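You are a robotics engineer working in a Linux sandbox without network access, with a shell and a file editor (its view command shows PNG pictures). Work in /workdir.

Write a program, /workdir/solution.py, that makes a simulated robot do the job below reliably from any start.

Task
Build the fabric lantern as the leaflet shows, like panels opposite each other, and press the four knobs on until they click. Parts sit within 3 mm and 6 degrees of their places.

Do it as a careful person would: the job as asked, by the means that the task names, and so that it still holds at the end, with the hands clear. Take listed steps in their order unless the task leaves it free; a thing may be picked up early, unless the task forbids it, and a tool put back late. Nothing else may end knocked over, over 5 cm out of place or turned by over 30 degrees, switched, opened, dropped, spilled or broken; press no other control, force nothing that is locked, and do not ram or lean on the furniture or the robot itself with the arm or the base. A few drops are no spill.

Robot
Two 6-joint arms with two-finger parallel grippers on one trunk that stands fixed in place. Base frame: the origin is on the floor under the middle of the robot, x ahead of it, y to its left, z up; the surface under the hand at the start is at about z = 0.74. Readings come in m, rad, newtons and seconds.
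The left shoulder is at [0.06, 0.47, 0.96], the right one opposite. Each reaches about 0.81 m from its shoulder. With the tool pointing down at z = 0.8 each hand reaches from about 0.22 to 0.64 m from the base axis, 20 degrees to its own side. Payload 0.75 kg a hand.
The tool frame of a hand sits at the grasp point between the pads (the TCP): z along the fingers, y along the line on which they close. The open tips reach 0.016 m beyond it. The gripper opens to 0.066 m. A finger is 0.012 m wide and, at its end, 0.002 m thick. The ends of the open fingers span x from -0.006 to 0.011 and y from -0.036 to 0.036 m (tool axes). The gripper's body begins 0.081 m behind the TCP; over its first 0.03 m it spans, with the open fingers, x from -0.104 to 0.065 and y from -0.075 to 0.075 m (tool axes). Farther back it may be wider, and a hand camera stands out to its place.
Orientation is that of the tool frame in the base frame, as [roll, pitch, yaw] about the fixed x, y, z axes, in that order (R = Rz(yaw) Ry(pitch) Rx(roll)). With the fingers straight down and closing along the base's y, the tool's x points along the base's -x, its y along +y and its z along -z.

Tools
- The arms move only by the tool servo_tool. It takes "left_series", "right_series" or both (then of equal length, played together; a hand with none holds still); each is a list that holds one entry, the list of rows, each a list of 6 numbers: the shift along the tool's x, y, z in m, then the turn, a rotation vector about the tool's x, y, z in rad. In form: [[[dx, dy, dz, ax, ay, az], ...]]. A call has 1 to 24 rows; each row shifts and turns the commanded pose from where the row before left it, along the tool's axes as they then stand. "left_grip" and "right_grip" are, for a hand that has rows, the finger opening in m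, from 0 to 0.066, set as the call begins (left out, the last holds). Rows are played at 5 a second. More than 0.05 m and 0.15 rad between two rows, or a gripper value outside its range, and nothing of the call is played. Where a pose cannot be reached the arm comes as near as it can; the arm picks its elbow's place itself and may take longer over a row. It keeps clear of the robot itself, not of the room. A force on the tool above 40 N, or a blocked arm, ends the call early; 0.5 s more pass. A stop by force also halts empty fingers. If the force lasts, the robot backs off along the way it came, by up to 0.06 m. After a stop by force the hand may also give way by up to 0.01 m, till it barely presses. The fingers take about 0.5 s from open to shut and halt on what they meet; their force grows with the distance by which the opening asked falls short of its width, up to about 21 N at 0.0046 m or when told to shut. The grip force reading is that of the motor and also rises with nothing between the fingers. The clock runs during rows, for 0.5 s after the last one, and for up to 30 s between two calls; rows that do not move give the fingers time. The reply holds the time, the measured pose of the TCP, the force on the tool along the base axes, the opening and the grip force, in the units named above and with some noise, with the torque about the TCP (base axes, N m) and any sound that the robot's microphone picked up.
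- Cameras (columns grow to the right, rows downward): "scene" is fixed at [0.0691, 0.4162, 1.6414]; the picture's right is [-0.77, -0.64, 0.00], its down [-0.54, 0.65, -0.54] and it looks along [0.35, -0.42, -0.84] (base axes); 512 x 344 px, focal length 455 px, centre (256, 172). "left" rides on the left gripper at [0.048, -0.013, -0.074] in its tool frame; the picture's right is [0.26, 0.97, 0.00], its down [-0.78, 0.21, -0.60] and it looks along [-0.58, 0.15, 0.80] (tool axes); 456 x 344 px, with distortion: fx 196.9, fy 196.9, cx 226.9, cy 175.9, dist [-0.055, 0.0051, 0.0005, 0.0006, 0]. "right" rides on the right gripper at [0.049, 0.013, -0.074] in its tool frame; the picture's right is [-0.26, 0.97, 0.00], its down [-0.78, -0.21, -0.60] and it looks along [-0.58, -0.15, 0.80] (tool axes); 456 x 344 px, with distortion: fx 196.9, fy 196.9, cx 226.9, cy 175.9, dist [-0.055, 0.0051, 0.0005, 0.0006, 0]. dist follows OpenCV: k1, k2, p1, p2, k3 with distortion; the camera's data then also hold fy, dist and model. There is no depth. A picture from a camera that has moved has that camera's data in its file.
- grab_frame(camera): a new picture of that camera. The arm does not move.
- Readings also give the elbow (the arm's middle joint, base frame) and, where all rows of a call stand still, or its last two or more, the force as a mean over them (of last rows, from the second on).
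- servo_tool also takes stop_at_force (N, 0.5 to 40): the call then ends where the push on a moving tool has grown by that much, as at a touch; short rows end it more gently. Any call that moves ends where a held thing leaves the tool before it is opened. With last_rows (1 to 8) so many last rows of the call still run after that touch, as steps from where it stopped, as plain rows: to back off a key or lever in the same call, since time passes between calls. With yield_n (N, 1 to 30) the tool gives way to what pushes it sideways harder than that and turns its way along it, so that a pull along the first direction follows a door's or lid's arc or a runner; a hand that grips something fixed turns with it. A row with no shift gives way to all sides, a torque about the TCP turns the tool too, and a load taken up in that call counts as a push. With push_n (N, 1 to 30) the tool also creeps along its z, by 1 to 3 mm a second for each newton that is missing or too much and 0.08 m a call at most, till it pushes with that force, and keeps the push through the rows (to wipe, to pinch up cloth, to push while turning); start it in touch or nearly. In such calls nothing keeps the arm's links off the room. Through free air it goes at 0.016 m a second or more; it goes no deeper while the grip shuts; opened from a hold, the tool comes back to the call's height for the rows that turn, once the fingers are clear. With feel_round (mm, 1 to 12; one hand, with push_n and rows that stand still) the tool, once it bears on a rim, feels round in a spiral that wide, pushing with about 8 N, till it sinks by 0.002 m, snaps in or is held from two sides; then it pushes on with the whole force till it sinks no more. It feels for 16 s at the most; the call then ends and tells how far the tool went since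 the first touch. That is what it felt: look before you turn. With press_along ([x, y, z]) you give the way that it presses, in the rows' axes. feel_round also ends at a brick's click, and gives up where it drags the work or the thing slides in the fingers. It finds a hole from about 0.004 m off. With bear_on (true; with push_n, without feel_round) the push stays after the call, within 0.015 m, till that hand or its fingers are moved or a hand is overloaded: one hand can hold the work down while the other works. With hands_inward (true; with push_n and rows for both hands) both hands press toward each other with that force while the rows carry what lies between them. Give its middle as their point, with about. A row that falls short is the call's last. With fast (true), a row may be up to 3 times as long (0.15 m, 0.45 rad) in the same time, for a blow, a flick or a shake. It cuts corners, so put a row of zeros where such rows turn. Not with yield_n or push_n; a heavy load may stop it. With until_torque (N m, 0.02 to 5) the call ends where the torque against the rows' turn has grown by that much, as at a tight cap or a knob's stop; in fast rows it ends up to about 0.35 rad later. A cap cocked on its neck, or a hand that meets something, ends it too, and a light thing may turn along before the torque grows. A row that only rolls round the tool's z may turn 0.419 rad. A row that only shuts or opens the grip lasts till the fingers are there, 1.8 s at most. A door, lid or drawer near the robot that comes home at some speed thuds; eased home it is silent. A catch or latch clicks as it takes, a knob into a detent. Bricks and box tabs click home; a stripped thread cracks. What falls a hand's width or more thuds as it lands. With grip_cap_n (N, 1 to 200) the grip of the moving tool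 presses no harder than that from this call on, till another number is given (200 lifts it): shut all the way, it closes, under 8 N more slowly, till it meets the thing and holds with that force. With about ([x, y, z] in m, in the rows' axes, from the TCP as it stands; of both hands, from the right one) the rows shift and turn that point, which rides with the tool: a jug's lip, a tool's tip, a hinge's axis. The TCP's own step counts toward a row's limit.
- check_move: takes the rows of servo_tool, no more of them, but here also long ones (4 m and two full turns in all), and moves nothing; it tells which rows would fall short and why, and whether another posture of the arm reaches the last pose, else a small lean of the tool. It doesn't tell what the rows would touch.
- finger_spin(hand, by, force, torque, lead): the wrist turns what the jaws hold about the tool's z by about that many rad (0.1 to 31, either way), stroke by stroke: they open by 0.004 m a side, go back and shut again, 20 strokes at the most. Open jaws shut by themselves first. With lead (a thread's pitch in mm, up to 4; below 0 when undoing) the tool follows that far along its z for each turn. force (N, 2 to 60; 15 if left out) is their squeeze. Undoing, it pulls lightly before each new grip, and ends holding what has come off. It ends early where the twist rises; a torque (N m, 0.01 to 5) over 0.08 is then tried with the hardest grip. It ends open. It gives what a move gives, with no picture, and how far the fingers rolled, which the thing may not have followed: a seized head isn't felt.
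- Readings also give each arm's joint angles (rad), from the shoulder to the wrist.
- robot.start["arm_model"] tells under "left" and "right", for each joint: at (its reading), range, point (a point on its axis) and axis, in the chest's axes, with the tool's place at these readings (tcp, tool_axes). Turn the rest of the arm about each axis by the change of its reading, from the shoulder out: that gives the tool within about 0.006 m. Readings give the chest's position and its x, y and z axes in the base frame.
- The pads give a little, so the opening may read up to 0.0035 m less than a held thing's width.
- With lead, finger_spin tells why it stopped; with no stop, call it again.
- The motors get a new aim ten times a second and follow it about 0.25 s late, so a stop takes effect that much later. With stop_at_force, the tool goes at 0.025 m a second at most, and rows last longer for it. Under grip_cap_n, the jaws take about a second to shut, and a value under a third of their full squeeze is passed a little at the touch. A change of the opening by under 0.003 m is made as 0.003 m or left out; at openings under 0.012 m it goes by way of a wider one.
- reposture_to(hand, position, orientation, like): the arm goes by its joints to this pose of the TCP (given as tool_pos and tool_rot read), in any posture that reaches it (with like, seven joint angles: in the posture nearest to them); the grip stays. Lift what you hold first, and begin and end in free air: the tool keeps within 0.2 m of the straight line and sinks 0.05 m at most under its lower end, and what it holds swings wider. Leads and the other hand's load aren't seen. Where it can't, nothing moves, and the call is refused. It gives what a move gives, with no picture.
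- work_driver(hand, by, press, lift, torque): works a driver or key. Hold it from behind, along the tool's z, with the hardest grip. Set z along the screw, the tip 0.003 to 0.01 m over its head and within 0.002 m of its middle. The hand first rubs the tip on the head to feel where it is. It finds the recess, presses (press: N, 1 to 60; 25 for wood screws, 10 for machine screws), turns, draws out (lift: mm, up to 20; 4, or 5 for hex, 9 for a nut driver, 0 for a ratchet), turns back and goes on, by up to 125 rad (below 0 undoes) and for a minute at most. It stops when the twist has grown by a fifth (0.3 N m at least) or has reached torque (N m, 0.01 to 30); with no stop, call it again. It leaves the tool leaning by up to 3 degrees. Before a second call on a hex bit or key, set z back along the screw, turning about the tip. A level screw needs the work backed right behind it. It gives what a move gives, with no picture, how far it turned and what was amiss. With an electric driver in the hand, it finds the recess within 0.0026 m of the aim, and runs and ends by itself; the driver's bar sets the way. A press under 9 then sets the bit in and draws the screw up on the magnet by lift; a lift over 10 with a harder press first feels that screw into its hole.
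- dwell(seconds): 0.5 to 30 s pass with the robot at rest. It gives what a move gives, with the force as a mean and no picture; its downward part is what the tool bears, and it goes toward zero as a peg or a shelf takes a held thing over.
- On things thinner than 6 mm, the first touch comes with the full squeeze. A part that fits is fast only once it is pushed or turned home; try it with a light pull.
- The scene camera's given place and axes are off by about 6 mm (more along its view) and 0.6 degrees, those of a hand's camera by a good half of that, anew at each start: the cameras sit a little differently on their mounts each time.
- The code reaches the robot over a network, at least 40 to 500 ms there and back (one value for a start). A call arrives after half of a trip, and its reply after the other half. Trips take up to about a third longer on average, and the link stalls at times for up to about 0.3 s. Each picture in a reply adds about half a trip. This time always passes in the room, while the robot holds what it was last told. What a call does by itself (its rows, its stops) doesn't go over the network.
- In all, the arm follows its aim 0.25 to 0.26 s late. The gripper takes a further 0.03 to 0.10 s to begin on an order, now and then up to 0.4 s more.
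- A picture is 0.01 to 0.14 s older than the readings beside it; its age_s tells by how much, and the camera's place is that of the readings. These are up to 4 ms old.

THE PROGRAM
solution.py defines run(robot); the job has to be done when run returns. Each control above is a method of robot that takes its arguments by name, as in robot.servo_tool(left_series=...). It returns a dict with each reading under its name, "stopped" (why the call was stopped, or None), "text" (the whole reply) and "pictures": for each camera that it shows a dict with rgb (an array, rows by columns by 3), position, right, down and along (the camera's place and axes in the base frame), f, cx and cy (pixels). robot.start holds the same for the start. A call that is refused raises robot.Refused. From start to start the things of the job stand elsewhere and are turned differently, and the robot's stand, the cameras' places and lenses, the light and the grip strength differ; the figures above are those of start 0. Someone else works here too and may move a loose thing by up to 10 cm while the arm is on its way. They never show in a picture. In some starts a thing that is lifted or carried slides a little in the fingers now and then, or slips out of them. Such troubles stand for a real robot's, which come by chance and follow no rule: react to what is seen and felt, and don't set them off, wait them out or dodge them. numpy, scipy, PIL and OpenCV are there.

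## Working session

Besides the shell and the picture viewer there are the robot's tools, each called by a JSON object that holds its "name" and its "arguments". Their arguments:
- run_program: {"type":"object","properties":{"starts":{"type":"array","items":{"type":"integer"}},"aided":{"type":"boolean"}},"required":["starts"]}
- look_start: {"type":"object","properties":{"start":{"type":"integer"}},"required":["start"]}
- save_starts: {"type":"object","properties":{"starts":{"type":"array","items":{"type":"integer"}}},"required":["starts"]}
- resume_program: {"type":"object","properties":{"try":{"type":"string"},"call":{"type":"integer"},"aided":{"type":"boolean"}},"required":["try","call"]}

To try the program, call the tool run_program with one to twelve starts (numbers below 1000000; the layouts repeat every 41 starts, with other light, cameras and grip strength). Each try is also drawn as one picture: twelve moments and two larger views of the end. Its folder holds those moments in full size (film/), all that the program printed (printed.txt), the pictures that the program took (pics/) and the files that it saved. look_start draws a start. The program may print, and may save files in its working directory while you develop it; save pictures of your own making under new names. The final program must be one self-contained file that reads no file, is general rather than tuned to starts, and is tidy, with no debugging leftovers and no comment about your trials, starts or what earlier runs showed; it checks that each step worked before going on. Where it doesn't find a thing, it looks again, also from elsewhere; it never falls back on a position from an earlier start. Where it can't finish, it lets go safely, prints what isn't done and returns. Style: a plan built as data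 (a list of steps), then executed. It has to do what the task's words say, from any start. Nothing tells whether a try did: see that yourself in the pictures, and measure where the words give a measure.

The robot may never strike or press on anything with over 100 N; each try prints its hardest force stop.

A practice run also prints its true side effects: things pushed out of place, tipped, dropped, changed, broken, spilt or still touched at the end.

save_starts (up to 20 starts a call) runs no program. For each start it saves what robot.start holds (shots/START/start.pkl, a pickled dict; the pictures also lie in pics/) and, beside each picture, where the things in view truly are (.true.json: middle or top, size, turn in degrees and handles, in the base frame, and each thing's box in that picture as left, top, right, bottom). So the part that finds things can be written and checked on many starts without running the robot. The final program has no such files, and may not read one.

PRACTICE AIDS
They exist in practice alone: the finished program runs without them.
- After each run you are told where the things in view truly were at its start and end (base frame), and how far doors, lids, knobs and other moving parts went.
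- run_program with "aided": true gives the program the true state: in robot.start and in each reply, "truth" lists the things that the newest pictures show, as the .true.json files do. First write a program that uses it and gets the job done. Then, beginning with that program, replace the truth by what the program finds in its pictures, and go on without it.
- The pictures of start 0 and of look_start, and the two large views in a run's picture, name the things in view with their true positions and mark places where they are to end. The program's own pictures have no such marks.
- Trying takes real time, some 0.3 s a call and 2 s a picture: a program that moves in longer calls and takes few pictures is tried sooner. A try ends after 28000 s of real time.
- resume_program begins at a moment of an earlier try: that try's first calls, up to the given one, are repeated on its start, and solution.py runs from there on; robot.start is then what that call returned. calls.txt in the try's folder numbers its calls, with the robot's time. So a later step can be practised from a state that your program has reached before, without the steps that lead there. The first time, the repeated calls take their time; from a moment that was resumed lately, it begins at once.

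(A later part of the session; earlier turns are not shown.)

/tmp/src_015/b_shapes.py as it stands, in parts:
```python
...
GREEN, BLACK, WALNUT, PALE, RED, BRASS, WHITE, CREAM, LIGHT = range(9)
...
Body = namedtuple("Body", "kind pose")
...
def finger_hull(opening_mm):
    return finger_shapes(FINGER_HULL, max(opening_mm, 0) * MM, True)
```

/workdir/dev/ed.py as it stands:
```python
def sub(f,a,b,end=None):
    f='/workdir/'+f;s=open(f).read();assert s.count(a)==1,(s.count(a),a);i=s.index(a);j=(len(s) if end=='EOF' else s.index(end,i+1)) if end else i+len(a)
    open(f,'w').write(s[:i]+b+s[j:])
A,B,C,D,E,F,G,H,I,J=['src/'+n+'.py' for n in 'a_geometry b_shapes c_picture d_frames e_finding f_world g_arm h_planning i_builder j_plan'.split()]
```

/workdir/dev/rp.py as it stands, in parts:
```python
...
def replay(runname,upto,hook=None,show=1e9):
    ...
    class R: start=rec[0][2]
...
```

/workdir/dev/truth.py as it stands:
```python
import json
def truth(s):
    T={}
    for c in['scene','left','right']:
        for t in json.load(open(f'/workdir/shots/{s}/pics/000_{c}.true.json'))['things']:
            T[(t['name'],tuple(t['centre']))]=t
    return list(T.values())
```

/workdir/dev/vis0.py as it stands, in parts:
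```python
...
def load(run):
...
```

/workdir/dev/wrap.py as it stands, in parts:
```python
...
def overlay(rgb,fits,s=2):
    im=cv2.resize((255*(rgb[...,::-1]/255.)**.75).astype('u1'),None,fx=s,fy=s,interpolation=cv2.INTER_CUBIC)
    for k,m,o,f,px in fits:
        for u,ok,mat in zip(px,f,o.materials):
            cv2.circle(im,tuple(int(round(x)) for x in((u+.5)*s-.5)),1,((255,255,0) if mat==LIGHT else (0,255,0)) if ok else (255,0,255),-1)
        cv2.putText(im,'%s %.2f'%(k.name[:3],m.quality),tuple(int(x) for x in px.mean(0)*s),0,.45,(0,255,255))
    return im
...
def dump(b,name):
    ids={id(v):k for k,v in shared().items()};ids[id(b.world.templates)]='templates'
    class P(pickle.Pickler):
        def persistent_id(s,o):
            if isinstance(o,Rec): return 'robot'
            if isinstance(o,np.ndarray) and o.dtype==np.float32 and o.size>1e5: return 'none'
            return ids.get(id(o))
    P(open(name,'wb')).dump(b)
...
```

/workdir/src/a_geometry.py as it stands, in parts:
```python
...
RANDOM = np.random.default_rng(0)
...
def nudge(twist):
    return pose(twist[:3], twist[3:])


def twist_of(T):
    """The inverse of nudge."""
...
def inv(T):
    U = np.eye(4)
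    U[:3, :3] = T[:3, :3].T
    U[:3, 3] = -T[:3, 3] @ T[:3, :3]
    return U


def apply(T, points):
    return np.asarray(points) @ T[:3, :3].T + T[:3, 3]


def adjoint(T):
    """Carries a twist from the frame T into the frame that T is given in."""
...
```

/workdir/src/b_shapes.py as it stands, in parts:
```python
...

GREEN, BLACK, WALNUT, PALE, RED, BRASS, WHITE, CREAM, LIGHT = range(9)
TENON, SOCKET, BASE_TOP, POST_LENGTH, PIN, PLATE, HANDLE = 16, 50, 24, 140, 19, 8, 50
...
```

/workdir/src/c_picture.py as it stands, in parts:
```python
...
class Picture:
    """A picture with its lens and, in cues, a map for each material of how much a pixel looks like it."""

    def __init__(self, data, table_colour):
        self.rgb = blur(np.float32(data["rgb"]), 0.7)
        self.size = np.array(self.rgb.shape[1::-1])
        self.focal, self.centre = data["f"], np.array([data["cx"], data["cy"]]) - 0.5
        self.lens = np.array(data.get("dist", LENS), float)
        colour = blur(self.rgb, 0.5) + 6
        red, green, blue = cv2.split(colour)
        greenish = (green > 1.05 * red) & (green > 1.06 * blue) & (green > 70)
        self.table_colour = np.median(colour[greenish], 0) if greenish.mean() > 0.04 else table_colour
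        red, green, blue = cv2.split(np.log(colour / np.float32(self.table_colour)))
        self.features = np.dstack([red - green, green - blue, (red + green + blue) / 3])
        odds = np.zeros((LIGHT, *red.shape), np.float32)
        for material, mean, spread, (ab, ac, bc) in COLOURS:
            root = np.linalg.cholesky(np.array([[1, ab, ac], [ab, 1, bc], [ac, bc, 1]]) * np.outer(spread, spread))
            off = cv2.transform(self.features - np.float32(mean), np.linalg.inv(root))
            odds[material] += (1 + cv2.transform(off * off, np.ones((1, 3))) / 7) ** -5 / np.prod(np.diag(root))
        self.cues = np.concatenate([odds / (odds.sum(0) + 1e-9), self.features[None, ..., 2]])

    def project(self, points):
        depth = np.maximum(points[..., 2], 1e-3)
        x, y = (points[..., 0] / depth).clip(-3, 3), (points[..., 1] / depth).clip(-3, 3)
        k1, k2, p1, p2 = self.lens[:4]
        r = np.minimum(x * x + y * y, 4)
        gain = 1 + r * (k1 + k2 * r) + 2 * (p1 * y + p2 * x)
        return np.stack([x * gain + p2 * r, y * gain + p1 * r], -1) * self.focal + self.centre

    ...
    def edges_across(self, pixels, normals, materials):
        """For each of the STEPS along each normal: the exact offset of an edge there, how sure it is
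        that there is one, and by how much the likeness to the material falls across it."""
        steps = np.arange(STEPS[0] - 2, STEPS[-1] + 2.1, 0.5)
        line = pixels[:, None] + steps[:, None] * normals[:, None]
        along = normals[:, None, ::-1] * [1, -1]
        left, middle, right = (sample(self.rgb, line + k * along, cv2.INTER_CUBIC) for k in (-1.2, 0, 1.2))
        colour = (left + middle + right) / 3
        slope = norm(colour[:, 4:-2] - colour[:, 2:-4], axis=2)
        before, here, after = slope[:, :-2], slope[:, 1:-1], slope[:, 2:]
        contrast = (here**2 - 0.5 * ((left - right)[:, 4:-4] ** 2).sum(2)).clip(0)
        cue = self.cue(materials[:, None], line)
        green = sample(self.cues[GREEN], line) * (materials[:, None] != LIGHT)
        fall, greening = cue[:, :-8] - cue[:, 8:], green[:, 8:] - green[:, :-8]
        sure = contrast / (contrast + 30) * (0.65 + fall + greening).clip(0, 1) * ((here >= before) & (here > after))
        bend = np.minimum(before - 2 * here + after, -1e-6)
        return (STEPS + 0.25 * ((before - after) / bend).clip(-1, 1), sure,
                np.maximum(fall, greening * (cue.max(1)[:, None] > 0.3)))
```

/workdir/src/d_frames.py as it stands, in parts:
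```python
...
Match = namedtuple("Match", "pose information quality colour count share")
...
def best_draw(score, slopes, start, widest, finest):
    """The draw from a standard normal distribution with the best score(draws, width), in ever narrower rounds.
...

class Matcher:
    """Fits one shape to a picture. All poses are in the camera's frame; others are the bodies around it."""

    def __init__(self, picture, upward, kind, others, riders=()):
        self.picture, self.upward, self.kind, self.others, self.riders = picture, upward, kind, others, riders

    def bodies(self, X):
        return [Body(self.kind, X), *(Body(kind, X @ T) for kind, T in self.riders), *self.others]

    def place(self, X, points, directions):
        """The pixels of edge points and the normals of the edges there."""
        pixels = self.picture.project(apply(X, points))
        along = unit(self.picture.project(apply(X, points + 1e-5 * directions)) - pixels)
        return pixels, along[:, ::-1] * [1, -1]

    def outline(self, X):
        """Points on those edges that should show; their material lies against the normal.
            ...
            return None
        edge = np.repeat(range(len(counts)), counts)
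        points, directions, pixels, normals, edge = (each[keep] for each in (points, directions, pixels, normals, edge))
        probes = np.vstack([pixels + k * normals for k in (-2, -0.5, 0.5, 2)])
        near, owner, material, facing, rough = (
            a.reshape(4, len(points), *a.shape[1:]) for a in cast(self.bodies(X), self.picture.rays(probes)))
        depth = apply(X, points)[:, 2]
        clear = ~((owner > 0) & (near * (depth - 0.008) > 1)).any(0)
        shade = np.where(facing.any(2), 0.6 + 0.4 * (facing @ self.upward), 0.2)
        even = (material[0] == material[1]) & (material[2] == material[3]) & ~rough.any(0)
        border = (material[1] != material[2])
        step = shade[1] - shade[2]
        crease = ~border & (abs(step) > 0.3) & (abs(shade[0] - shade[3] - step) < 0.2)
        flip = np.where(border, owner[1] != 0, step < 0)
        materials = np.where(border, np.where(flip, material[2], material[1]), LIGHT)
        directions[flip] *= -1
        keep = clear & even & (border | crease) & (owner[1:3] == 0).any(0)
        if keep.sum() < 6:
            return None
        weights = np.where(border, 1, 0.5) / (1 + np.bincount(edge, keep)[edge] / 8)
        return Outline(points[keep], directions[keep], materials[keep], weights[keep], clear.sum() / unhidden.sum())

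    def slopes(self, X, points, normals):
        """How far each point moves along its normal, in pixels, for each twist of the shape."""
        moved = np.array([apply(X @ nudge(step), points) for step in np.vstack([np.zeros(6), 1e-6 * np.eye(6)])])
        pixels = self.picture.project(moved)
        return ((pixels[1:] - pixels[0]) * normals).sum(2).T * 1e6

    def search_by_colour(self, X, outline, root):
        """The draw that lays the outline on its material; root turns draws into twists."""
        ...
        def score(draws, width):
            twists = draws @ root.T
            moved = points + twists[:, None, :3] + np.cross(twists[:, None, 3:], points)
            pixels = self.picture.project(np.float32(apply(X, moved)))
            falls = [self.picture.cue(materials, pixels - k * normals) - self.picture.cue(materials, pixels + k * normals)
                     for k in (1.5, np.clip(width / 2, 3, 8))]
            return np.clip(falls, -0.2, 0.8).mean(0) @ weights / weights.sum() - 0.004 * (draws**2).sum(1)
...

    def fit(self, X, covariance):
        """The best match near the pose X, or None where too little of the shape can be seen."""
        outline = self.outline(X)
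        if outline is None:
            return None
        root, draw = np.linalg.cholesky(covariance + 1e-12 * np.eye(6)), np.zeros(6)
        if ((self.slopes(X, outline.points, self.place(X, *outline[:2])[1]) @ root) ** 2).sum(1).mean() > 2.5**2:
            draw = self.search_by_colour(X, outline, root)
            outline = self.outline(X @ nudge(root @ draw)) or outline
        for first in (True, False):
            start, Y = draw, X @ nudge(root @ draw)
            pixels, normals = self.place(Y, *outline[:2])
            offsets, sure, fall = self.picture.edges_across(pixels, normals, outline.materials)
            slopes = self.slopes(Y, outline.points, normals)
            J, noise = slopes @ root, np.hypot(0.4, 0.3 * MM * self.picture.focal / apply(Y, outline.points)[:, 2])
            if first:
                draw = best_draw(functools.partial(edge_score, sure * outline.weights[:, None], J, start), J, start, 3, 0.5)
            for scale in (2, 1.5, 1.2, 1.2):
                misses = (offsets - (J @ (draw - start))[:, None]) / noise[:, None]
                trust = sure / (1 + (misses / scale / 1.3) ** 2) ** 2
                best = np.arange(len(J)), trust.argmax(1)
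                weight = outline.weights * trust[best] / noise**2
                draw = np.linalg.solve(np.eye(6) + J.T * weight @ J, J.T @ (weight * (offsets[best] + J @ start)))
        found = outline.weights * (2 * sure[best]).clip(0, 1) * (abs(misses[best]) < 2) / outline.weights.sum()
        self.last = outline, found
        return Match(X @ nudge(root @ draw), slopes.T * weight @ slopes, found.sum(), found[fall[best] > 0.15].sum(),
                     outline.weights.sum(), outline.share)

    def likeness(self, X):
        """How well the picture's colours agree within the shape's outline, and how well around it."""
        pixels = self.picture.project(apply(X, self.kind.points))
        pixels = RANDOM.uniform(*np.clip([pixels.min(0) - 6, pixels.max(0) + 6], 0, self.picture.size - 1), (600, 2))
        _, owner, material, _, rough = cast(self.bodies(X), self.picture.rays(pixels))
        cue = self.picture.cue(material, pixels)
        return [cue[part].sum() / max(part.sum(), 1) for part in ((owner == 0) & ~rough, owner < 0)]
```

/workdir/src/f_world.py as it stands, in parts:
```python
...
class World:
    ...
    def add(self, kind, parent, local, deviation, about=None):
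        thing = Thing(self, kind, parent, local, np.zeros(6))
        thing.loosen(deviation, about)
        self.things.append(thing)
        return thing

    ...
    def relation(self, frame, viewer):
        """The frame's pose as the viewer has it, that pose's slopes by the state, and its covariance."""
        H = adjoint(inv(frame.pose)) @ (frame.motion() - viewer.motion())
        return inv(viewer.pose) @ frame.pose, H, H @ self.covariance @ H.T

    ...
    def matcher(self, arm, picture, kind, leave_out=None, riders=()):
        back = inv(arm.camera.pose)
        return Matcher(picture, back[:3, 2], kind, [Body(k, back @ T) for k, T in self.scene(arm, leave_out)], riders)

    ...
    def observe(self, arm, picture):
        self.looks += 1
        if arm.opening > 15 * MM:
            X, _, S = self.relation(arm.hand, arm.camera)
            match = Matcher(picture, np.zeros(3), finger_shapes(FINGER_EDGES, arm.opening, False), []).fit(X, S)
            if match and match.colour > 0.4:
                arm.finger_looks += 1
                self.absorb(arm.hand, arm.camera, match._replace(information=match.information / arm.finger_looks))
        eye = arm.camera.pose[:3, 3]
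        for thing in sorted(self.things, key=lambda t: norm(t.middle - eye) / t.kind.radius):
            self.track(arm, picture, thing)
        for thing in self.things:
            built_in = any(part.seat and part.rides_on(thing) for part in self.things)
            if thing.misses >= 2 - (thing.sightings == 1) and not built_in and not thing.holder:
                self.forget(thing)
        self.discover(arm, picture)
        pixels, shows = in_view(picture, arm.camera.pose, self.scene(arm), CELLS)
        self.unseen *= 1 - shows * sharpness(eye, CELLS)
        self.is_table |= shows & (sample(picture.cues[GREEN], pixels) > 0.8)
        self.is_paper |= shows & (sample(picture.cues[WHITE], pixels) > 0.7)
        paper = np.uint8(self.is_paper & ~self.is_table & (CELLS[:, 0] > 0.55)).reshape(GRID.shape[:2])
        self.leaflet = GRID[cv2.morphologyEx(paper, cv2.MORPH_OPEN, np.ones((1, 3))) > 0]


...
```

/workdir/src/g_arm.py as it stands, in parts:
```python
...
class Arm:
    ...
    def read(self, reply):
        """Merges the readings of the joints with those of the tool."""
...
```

View /workdir/v/a.png

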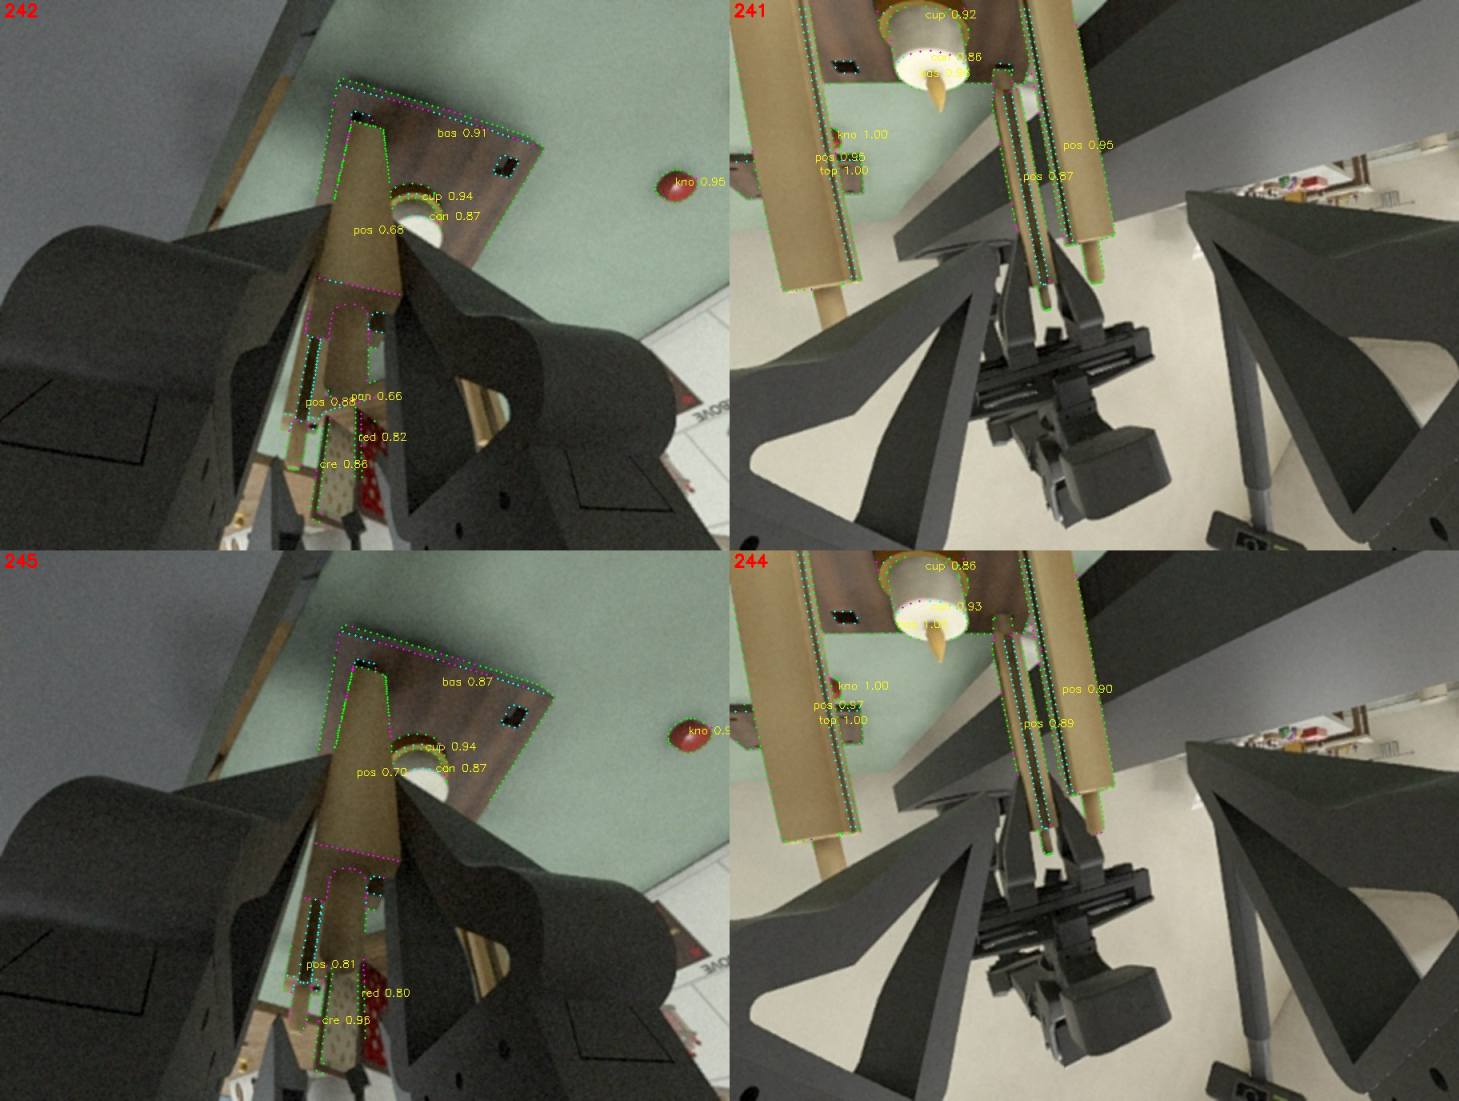

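```bash
cd /workdir
cat dev/rp.py dev/bench.sh dev/ld.py; nproc
```

```text
# replay of a recorded run through the current filter code:  rp.py RUN upto [show_from] ; keeps overlays in /tmp/rp/
import glob
for _f in sorted(glob.glob('/workdir/src/*.py')): exec(compile(open(_f).read(),_f,'exec'))
exec(open('/workdir/dev/wrap.py').read())
import re,json
NM={'lantern base':BASE,'brass candle cup':CUP,'battery candle':CANDLE,'grooved post':POST,'red lantern panel':RED_PANEL,'cream lantern panel':CREAM_PANEL,'lantern top frame':TOP,'red knob':KNOB,'post block':POST_RACK,'panel block':PANEL_RACK}
def true_of(th,T):
    c=[np.array(t['centre']) for t in T if NM.get(t['name']) is th.kind]
    c=min(c,key=lambda p:norm(p-th.middle)) if c else None
    return c if c is not None and norm(c-th.middle)<.035 else None
def replay(runname,upto,hook=None,show=1e9):
    global log
    d='/workdir/runs/%s/'%runname;rec=pickle.load(open(d+'rec2.pkl','rb'))[0];os.makedirs('/tmp/rp/'+runname,exist_ok=True);os.chdir('/tmp/rp/'+runname)
    ev={}
    for l in open(d+'log.txt'):
        if m:=re.match(r' *\S+ c(\d+) +(>.*|=====.*)',l): ev.setdefault(int(m[1]),[]).append(m[2])
    pics={h:[p for p in sorted(glob.glob(d+'pics/*_%s.png'%h),key=lambda p:int(p.split('/')[-1].split('_')[0]))][1:] for h in('left','right')}
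    log=lambda *a:D['n']>=show and print('c%d'%D['n'],*a)
    class R: start=rec[0][2]
    Arm.take_command=lambda a:None;D['n']=0;D['quiet']=1;D.pop('ins',0);b=Builder(R);w=b.world;A={a.name:a for a in b.arms};carry=None;seat=None;slide=2;done=None;last=None
    for n,(name,k,o) in enumerate(rec[:upto+1]):
        D['n']=n;D['quiet']=n<show
        if name=='grab_frame':
            a=A[k['camera']];p=dict(o['pictures'][a.name]);p['rgb']=cv2.imread(pics[a.name].pop(0))[...,::-1].copy()
            for x in b.arms:
                if x.held and last!='grab_frame':
                    Arm.look=lambda a:None;b.look_at_load(x,slide);slide=.1
                    if 'ins' in D: D['ins'][1].loosen(*D['ins'][1].play(.2,.002))
            if hook: hook(b,a,n,p,o,0)
            a.see(p)
            if hook: hook(b,a,n,p,o,1)
        elif n:
            for a in b.arms:
                a.read(o);g=k.get(a.name+'_grip')
                if g==0 and carry and a.opening>.002:
                    th=carry;G=inv(th.pose)@a.hand.pose
                    b.take_hold(Carry(0,th,a,min((T for c,T in HANDLING[th.kind].grasps),key=lambda T:norm(twist_of(inv(T)@G)*[9,9,9,1,1,1])),None));slide=2
                elif g and a.held:
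                    th=a.held
                    if 'ins' in D: th.attach(D['ins'][1],spread(1,1.5,.015,.02*(th.kind.folds>0)));done=D['ins'];done[1].loosen(*done[1].play(.5,.005));a.held=None
                    else: th.attach(None,spread(.1,.1,.001,0),on_table(*th.pose[:2,3],heading(th.pose)));a.held=None;th.loosen(*th.play(3,.04))
                if a.held and 'ins' in D and (inv(D['ins'][1].pose@D['ins'][2])@a.held.pose)[2,3]<(HANDLING[a.held.kind].entry+2)*MM: slide=1
        last=name
        for e in ev.get(n,[]):
            if e.startswith('====='):
                if done: done[0].attach(done[1],spread(.3,.15,.003,.025*(done[0].kind is POST)+.004),done[2]);done[0].seat=seat;done=None
                D.pop('ins',0);st=next(s for s in ALL if s.text==e[6:].strip());seat=st.arguments[0] if st.arguments else None
                if 'the cup into' in e:
                    B=w.all(BASE)[0];B.rename_sides(turn_z(QUARTER*round((-1.17-heading(B.pose))/QUARTER)))
            if m:=re.match(r'>seize +([a-z ]+)\[(.*?)\]',e): carry=min([t for t in w.things if t.kind.name==m[1]],key=lambda t:norm(t.middle*1e3-np.array(m[2].split(),float)),default=None)
            if e.startswith('>insert'):
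                th=next(a.held for a in b.arms if a.held);B=w.all(BASE)[0]
                D['ins']=th,B,min(turnings(th.kind,seat.local),key=lambda T:norm(twist_of(inv(B.pose@T)@th.pose)[3:]))
    return b
if __name__=='__main__':
    E={}
    def hook(b,a,n,p,o,post):
        h=[x.held for x in b.arms if x.held]
        if post and h and 'ins' in D:
            t,tb=true_of(h[0],o['truth']),true_of(D['ins'][1],o['truth'])
            q=[x for x in D['q'] if x[0]=='*']
            if t is not None and tb is not None: E.setdefault(h[0],[]).append((n,a.held is h[0],(h[0].middle-D['ins'][1].middle-t+tb)*1e3,q[0].split(':')[1]+'!'*('!' in q[0]) if q else '-'))
    t=time.time();b=replay(sys.argv[1],int(sys.argv[2]),hook,int(sys.argv[3]) if sys.argv[3:] else 1e9)
    for th,L in E.items():
        X=np.array([x[2] for x in L]);print(sys.argv[1][-7:],th.kind.name[:4],'c%d'%L[0][0],'n',len(L),'err',X[1:].mean(0),'max',abs(X[1:]).max(0),'own',*[x[3] for x in L if x[1]][:3],'watch',*[x[3] for x in L if not x[1]][:3])
    print('%.0f s'%(time.time()-t))
export OMP_NUM_THREADS=1; cd /workdir
python dev/rp.py 019_start0 385 > /tmp/b0.txt 2>&1 &
(python dev/rp.py 019_start2 260; python dev/rp.py 019_start3 165) > /tmp/b1.txt 2>&1; wait; cat /tmp/b0.txt /tmp/b1.txt
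import glob
for _f in sorted(glob.glob('/workdir/src/*.py'))+['/workdir/dev/tools.py']: exec(compile(open(_f).read(),_f,'exec'))
from sheet import sheet
from truth import truth
2
```

```bash
cd /workdir && export OMP_NUM_THREADS=1 && cat > dev/d1.py <<'EOF'
__name__='rp';exec(open('/workdir/dev/rp.py').read())
def hook(b,a,n,p,o,post):
    if n==int(sys.argv[2]) and post:
        th=a.held;X,_,S=b.world.relation(th,a.camera);m=b.world.matcher(a,a.picture,th.kind,th)
        play,about=th.play(6,.07);A=adjoint(inv(th.pose)@about)*play;ims=[]
        for k in range(3):
            FITS.clear();r=m.fit(X,S+A@A.T*(k>0));print(r.quality,r.colour,r.count,twist_of(inv(X)@r.pose)*1e3)
            ims.append(overlay(p['rgb'],FITS,4)[200:1100,700:1100])
        ims.append(cv2.resize(np.uint8(255*a.picture.cues[[WALNUT,GREEN,PALE]].transpose(1,2,0)),None,fx=4,fy=4)[200:1100,700:1100])
        cv2.imwrite('/workdir/v/a.png',np.hstack(ims))
replay(sys.argv[1],int(sys.argv[2]),hook)
EOF
python dev/d1.py 019_start3 125
```

```text
0.7633582840967141 0.7486530648304665 41.161593961593965 [-0.  -0.1 -0.1  1.7  0.5  1.4]
0.6931751485454778 0.6723467862224213 44.10544131768225 [  1.5  -5.5   4.3 -40.4 -10.6  23.9]
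0.8168701420516249 0.7982672497006362 43.004065438107986 [-0.1 -0.3 -0.6  5.4  1.6  0.5]
```

View /workdir/v/a.png

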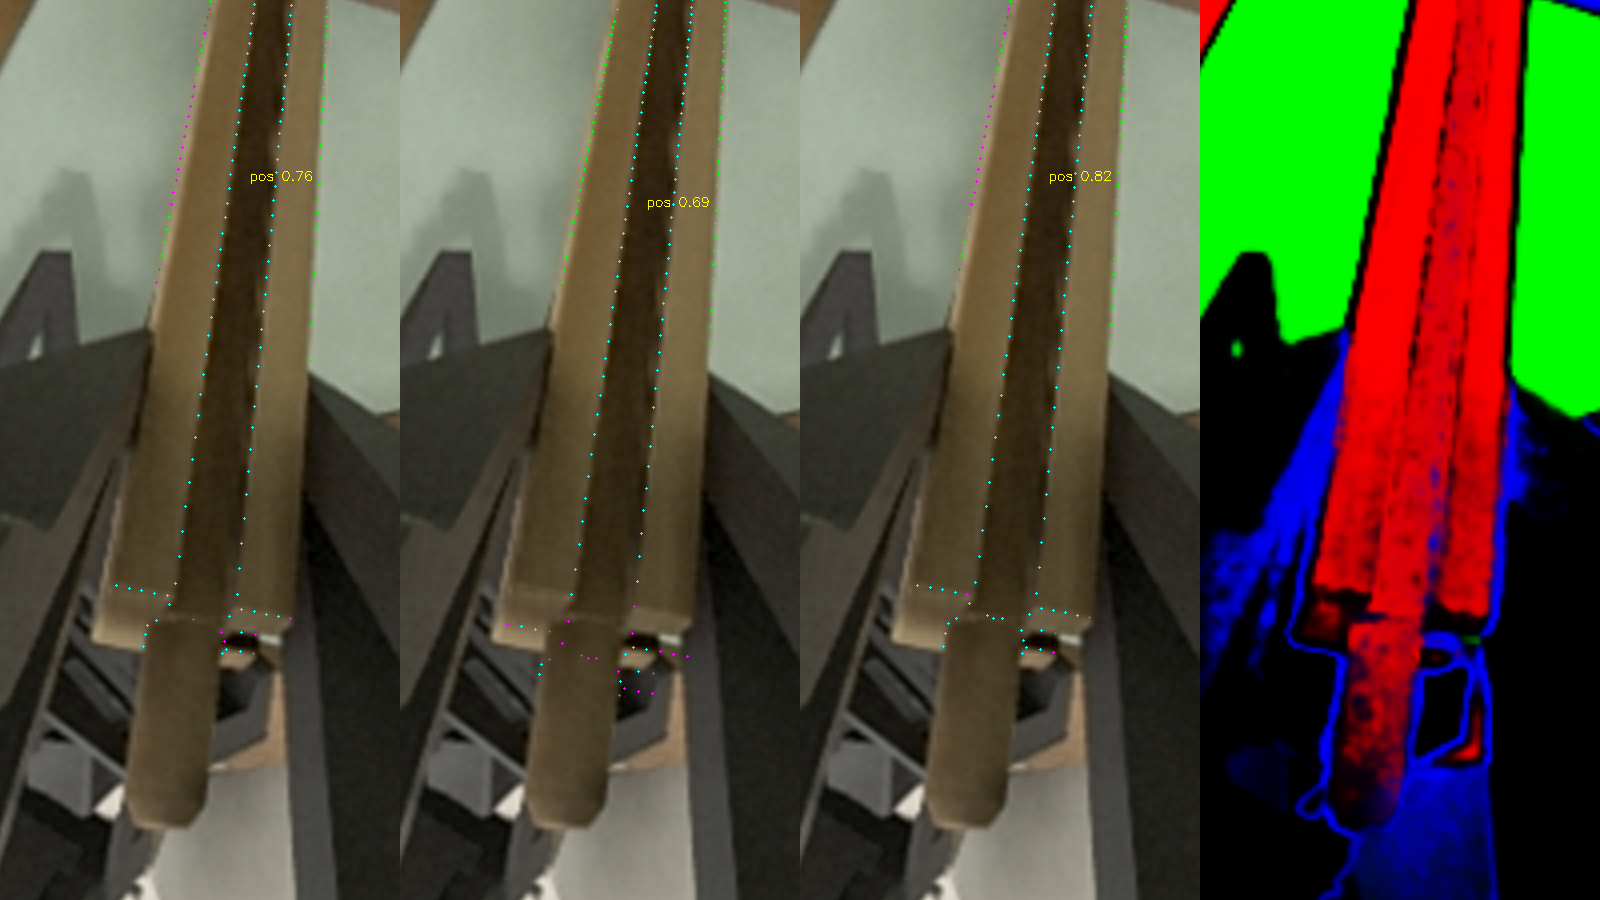

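```bash
cd /workdir && export OMP_NUM_THREADS=1 && cat > dev/d2.py <<'EOF'
# collects held-part views (matcher, X, S, A) for a search benchmark
__name__='rp';exec(open('/workdir/dev/rp.py').read())
V=[]
def hook(b,a,n,p,o,post):
    h=[x.held for x in b.arms if x.held]
    if post and h and 'ins' in D and sum(v[0]==run_ and v[-1]==id(h[0]) for v in V)<4:
        th=h[0];X,_,S=b.world.relation(th,a.camera);m=b.world.matcher(a,a.picture,th.kind,th)
        play,about=th.play(6,.07);A=adjoint(inv(th.pose)@about)*play
        V.append((run_,n,a.held is th,th.kind.name,p,a.picture.table_colour,m.upward,[(k.name,k.solids[0].corners[0,1],T) for k,T in m.others],X,S,A,id(th)))
for run_,n in (('019_start0',385),('019_start2',260),('019_start3',165)): replay(run_,n,hook)
pickle.dump(V,open('/tmp/held.pkl','wb'));print(len(V))
EOF
python dev/d2.py; cat > dev/d3.py <<'EOF'
import glob,pickle,time,sys
for _f in sorted(glob.glob('/workdir/src/*.py')): exec(compile(open(_f).read(),_f,'exec'))
np.set_printoptions(suppress=True,precision=1,linewidth=200)
K={k.name:k for k in list(globals().values()) if isinstance(k,Kind)};R={};t=time.time()
for run_,n,own,name,p,tc,upw,oth,X,S,A,_ in pickle.load(open('/tmp/held.pkl','rb')):
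    m=Matcher(Picture(p,tc),upw,K[name],[Body(K.get(k) or finger_hull(round(2e3*y)),T) for k,y,T in oth])
    r=[m.fit(X@nudge(A@RANDOM.normal(0,.5,6)),S+A@A.T) for _ in range(10)];r=[x for x in r if x]
    if not r: continue
    b=max(r,key=lambda x:x.quality);px=lambda x:m.picture.project(apply(x.pose,m.outline(b.pose).points))
    e=np.array([np.percentile(norm(px(x)-px(b),axis=1),95) for x in r])
    R.setdefault((name,own),[]).append(((e<1.5).mean(),b.quality,np.mean([x.quality for x in r])))
for k,v in sorted(R.items()): print(k,len(v),'same %.2f best q %.2f mean q %.2f'%tuple(np.mean(v,0)),'worst %.1f'%np.min(v,0)[0])
print(time.time()-t)
EOF
python dev/d3.py; python - <<'EOF'
exec(open('dev/ed.py').read())
sub(D,"""                     for k in (1.5, np.clip(width / 2, 3, 8))]""","""                     for k in (1.5, 3, 8)]""")
EOF
python dev/d3.py
```

```text
68
('candle', False) 6 same 0.82 best q 0.89 mean q 0.80 worst 0.5
('candle', True) 6 same 0.85 best q 0.94 mean q 0.91 worst 0.3
('cream panel', False) 2 same 1.00 best q 0.90 mean q 0.88 worst 1.0
('cream panel', True) 2 same 0.10 best q 0.75 mean q 0.65 worst 0.1
('cup', False) 6 same 1.00 best q 0.87 mean q 0.82 worst 1.0
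('cup', True) 6 same 1.00 best q 0.92 mean q 0.91 worst 1.0
('post', False) 16 same 0.96 best q 0.90 mean q 0.87 worst 0.8
('post', True) 16 same 0.66 best q 0.83 mean q 0.77 worst 0.3
('red panel', False) 4 same 1.00 best q 0.88 mean q 0.85 worst 1.0
('red panel', True) 4 same 0.83 best q 0.87 mean q 0.84 worst 0.7
26.370508670806885
('candle', False) 6 same 0.72 best q 0.90 mean q 0.74 worst 0.1
('candle', True) 6 same 0.72 best q 0.93 mean q 0.89 worst 0.1
('cream panel', False) 2 same 1.00 best q 0.90 mean q 0.89 worst 1.0
('cream panel', True) 2 same 0.15 best q 0.78 mean q 0.64 worst 0.1
('cup', False) 6 same 1.00 best q 0.88 mean q 0.83 worst 1.0
('cup', True) 6 same 1.00 best q 0.92 mean q 0.91 worst 1.0
('post', False) 16 same 0.92 best q 0.90 mean q 0.87 worst 0.7
('post', True) 16 same 0.57 best q 0.83 mean q 0.76 worst 0.1
('red panel', False) 4 same 1.00 best q 0.89 mean q 0.86 worst 1.0
('red panel', True) 4 same 0.82 best q 0.87 mean q 0.84 worst 0.4
31.222408056259155
```

```bash
cd /workdir && export OMP_NUM_THREADS=1 && python - <<'EOF'
exec(open('dev/ed.py').read())
sub(D,"""                     for k in (1.5, 3, 8)]""","""                     for k in (1.5, np.clip(width / 2, 3, 8))]""")
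sub(D,"class Matcher:",'''def best_jump(score, draw, slopes, weights, misses, sure):
    """Improves a draw by jumps that bring one point onto an edge and move the others as little as can be."""
    ways = slopes @ np.linalg.inv(np.eye(6) + slopes.T * weights @ slopes)
    point, step = np.nonzero(sure > 0.5)
    ways, start = (ways / ((ways * slopes).sum(1, keepdims=True) + 1e-9))[point], draw
    for _ in range(4):
        draws = np.vstack([draw, draw + ways * (misses[point, step] - slopes[point] @ (draw - start))[:, None]])
        draw = draws[score(draws, 0.9).argmax()]
    return draw


class Matcher:''')
sub(D,"""            if first:
                draw = best_draw(functools.partial(edge_score, sure * outline.weights[:, None], J, start), J, start, 3, 0.5)
""","""            score = functools.partial(edge_score, sure * outline.weights[:, None], J, start)
            if first:
                draw = best_draw(score, J, start, 3, 0.5)
            draw = best_jump(score, draw, J, outline.weights / noise**2, offsets - (J @ (draw - start))[:, None], sure)
""")
EOF
python dev/d3.py
```

```text
('candle', False) 6 same 0.80 best q 0.89 mean q 0.80 worst 0.5
('candle', True) 6 same 0.87 best q 0.94 mean q 0.91 worst 0.3
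('cream panel', False) 2 same 1.00 best q 0.90 mean q 0.88 worst 1.0
('cream panel', True) 2 same 0.20 best q 0.78 mean q 0.67 worst 0.2
('cup', False) 6 same 1.00 best q 0.87 mean q 0.82 worst 1.0
('cup', True) 6 same 1.00 best q 0.92 mean q 0.91 worst 1.0
('post', False) 16 same 0.90 best q 0.90 mean q 0.87 worst 0.1
('post', True) 16 same 0.64 best q 0.83 mean q 0.77 worst 0.2
('red panel', False) 4 same 0.90 best q 0.89 mean q 0.85 worst 0.6
('red panel', True) 4 same 0.77 best q 0.87 mean q 0.84 worst 0.3
30.075236558914185
```

```bash
cd /workdir && export OMP_NUM_THREADS=1 && cat > dev/d4.py <<'EOF'
import glob,pickle,time,sys
for _f in sorted(glob.glob('/workdir/src/*.py')): exec(compile(open(_f).read(),_f,'exec'))
exec(open('/workdir/dev/wrap.py').read())
K={k.name:k for k in list(globals().values()) if isinstance(k,Kind)};ims=[];seen=set()
for run_,n,own,name,p,tc,upw,oth,X,S,A,i in pickle.load(open('/tmp/held.pkl','rb')):
    if not own or name not in sys.argv[1:] or i in seen: continue
    m=Matcher(Picture(p,tc),upw,K[name],[Body(K.get(k) or finger_hull(round(2e3*y)),T) for k,y,T in oth]);FITS.clear()
    r=[m.fit(X@nudge(A@RANDOM.normal(0,.5,6)),S+A@A.T) for _ in range(10)];r=[x for x in r if x]
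    ib=np.argmax([x.quality for x in r]);b=r[ib];px=lambda x:m.picture.project(apply(x.pose,m.outline(b.pose).points))
    e=np.array([np.percentile(norm(px(x)-px(b),axis=1),95) for x in r])
    if (e>2.5).mean()>.2 and len(ims)<4:
        seen.add(i);print(run_,n,e,np.array([x.quality for x in r])*100);j=np.argsort(e)[-2]
        ims.append(np.vstack([overlay(p['rgb'],[FITS[k]],2)[:620,270:650] for k in(ib,j)]))
cv2.imwrite('v/a.png',np.hstack(ims))
EOF
python dev/d4.py post 'cream panel'
```

```text
019_start0 193 [ 1.6  6.2  0.   7.1  0.5  6.4  1.6  1.5  1.4 22.2] [77.9 80.6 88.2 82.3 87.3 82.6 79.4 78.1 77.3 65.5]
019_start0 258 [0.3 3.1 0.4 4.  0.  8.4 5.  5.  0.2 0.4] [69.3 61.9 67.9 65.5 72.  60.7 64.9 65.7 70.5 67.3]
019_start0 284 [ 0.7 33.7  0.2 16.8 19.5  0.5 16.3  0.  17.4  0.4] [81.2 58.9 83.3 61.5 61.3 81.5 63.2 83.4 61.5 80.9]
019_start0 361 [18.2  4.  14.4  3.2  2.   4.4  0.6 11.9  3.4  0. ] [67.9 71.4 69.2 80.3 74.4 69.3 78.2 61.6 75.6 81.3]
```

View /workdir/v/a.png

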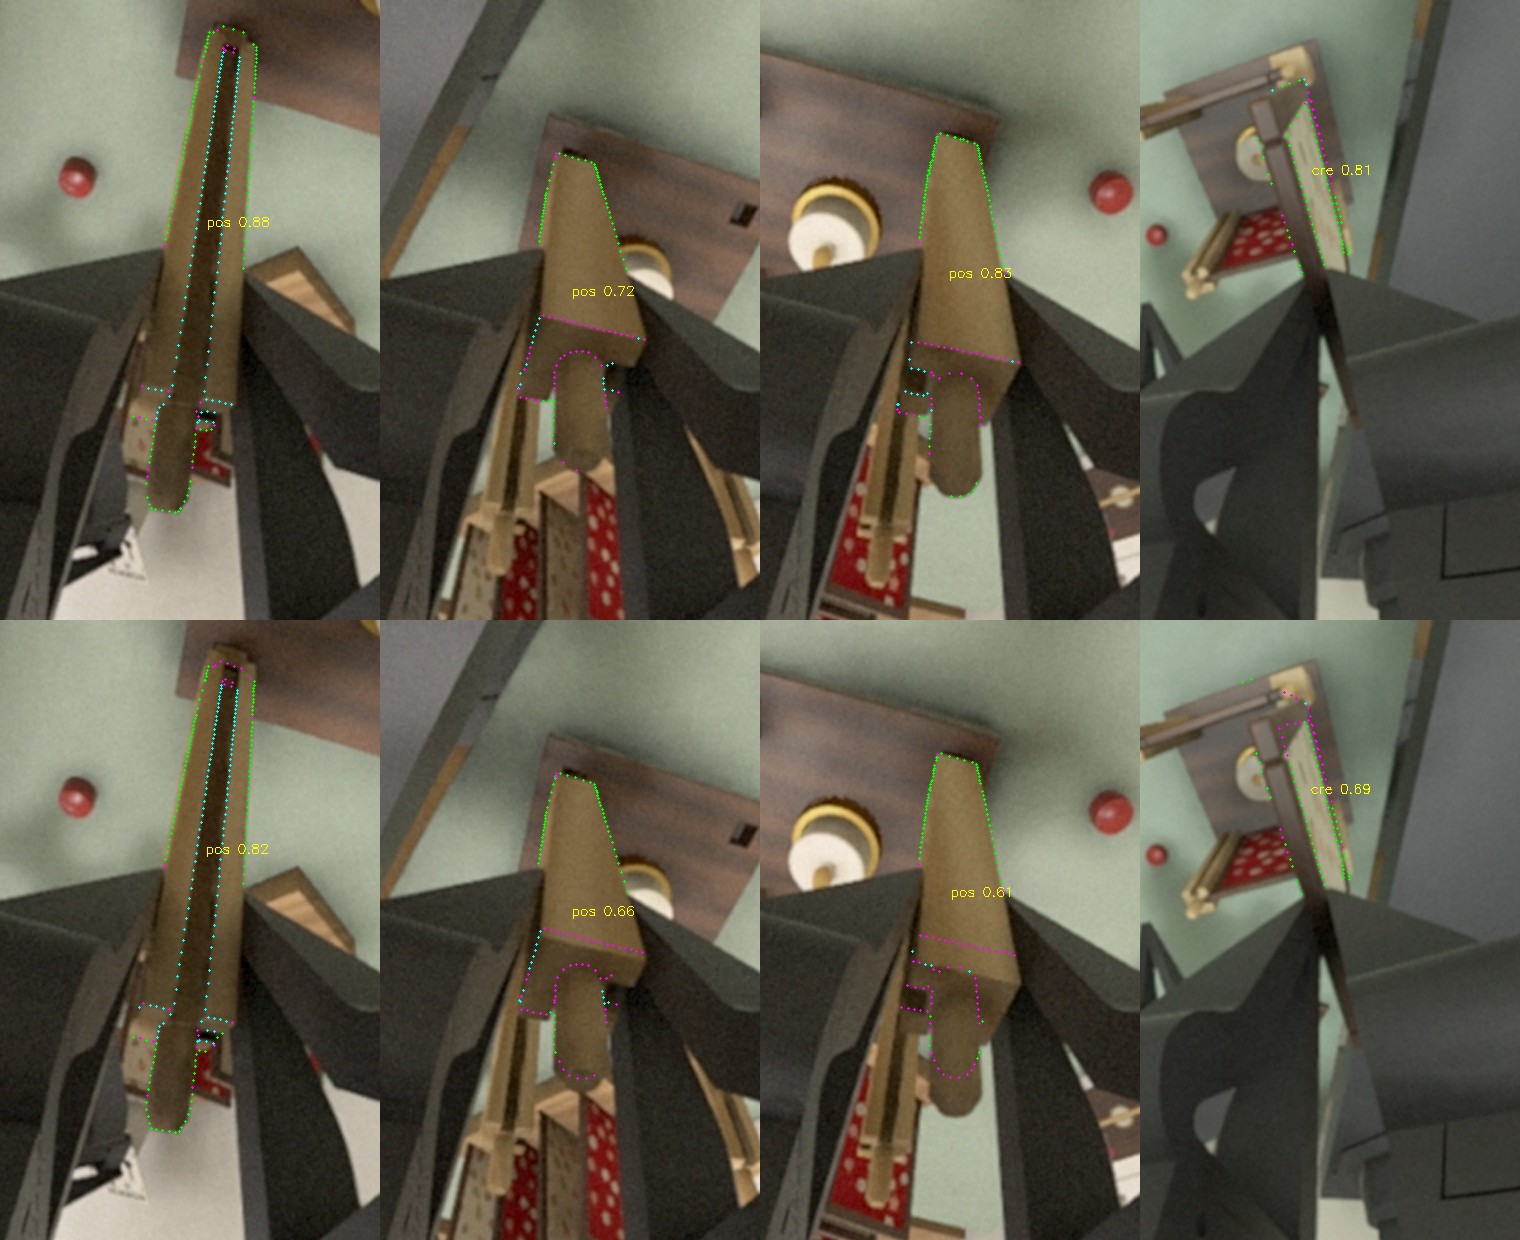

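```bash
cd /workdir && export OMP_NUM_THREADS=1 && python - <<'EOF'
exec(open('dev/ed.py').read())
sub(B,"CREAM, LIGHT = range(9)","CREAM, LIGHT, CREASE = range(10)")
sub(C,"self.features[None, ..., 2]])","self.features[None, ..., 2], 0 * odds[:1]])")
sub(C,"(materials[:, None] != LIGHT)","(materials[:, None] < LIGHT)")
sub(C,'''    """A picture with its lens and, in cues, a map for each material of how much a pixel looks like it."""
''','''    """A picture with its lens and, in cues, a map for each material of how much a pixel looks like it.

    LIGHT is the brightness, which falls into a hole. A CREASE may be darker on either side, so its map is blank.
    """
''')
sub(D,"""        shade = np.where(facing.any(2)""","""        even = (material[0] == material[1]) & (material[2] == material[3]) & ~rough.any(0)
        border, lit = material[1] != material[2], facing.any(2)
        rim = ~border & (lit[1] != lit[2])
        bends = norm(np.diff(facing, axis=0), axis=2)
        crease = (bends[1] > 0.9) & (bends[0] + bends[2] < 0.9)
        flip = np.where(rim, lit[2], owner[1] != 0)
        materials = np.select([border & flip, border, rim], [material[2], material[1], LIGHT], CREASE)
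        directions[flip] *= -1
""","        keep = clear & even")
sub(D,"picture, upward, kind, others, riders=()):","picture, kind, others, riders=()):")
sub(D,"self.picture, self.upward, self.kind, self.others, self.riders = picture, upward, kind, others, riders","self.picture, self.kind, self.others, self.riders = picture, kind, others, riders")
sub(F,"Matcher(picture, back[:3, 2], kind,","Matcher(picture, kind,")
sub(F,"Matcher(picture, np.zeros(3), finger","Matcher(picture, finger")
sub(D,"    def fit(self, X, covariance):",'''    def fit(self, X, covariance, searches=1):
        """The best match near the pose X, or None where too little of the shape can be seen."""
        outline = self.outline(X)
        if outline is None:
            return None
        root, draws = np.linalg.cholesky(covariance + 1e-12 * np.eye(6)), [np.zeros(6)]
        if ((self.slopes(X, outline.points, self.place(X, *outline[:2])[1]) @ root) ** 2).sum(1).mean() > 2.5**2:
            draws = draws[:searches - 1] + [self.search_by_colour(X, outline, root) for _ in range(searches)]
        return max((self.refine(X, root, draw, outline) for draw in draws), key=lambda match: match.quality)

    def refine(self, X, root, draw, outline):
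        """The match that lays the outline on the edges near a draw."""
        drawn_at = X
        for first in (True, False):
            start, Y = draw, X @ nudge(root @ draw)
            if abs(self.place(Y, *outline[:2])[0] - self.place(drawn_at, *outline[:2])[0]).max() > 2:
                outline, drawn_at = self.outline(Y) or outline, Y
''',"            pixels, normals = self.place(Y, *outline[:2])")
sub(D,"""        return Match(X @ nudge(root @ draw), slopes""","""        colour = found[fall[best] > 0.15].sum() / (1.001 - np.average(outline.materials == CREASE, weights=outline.weights))
        return Match(X @ nudge(root @ draw), slopes.T * weight @ slopes, found.sum(), colour, outline.weights.sum(), outline.share)

""","    def likeness")
EOF
sed -i 's/tc),upw,K/tc),K/; s/S+A@A.T)/S+A@A.T,int(os.environ.get("N",1)))/; s/^import glob/import os,glob/' dev/d3.py dev/d4.py; sed -i 's/m.upward/0/' dev/d2.py; python dev/d3.py > /tmp/1.txt & N=3 python dev/d3.py; wait; cat /tmp/1.txt
```

```text
('candle', False) 6 same 0.90 best q 0.90 mean q 0.87 worst 0.5
('candle', True) 6 same 0.87 best q 0.95 mean q 0.93 worst 0.3
('cream panel', False) 2 same 1.00 best q 0.90 mean q 0.89 worst 1.0
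('cream panel', True) 2 same 0.45 best q 0.81 mean q 0.77 worst 0.4
('cup', False) 6 same 0.85 best q 0.88 mean q 0.85 worst 0.1
('cup', True) 6 same 0.92 best q 0.92 mean q 0.92 worst 0.5
('post', False) 16 same 0.93 best q 0.88 mean q 0.85 worst 0.6
('post', True) 16 same 0.83 best q 0.88 mean q 0.85 worst 0.2
('red panel', False) 4 same 0.93 best q 0.89 mean q 0.87 worst 0.7
('red panel', True) 4 same 0.93 best q 0.89 mean q 0.87 worst 0.8
86.94991731643677
('candle', False) 6 same 0.83 best q 0.88 mean q 0.84 worst 0.2
('candle', True) 6 same 0.93 best q 0.94 mean q 0.92 worst 0.7
('cream panel', False) 2 same 1.00 best q 0.90 mean q 0.89 worst 1.0
('cream panel', True) 2 same 0.25 best q 0.81 mean q 0.72 worst 0.2
('cup', False) 6 same 0.98 best q 0.86 mean q 0.82 worst 0.9
('cup', True) 6 same 1.00 best q 0.92 mean q 0.91 worst 1.0
('post', False) 16 same 0.96 best q 0.87 mean q 0.83 worst 0.7
('post', True) 16 same 0.67 best q 0.87 mean q 0.81 worst 0.2
('red panel', False) 4 same 0.88 best q 0.89 mean q 0.85 worst 0.6
('red panel', True) 4 same 0.88 best q 0.87 mean q 0.85 worst 0.7
33.7565279006958
```

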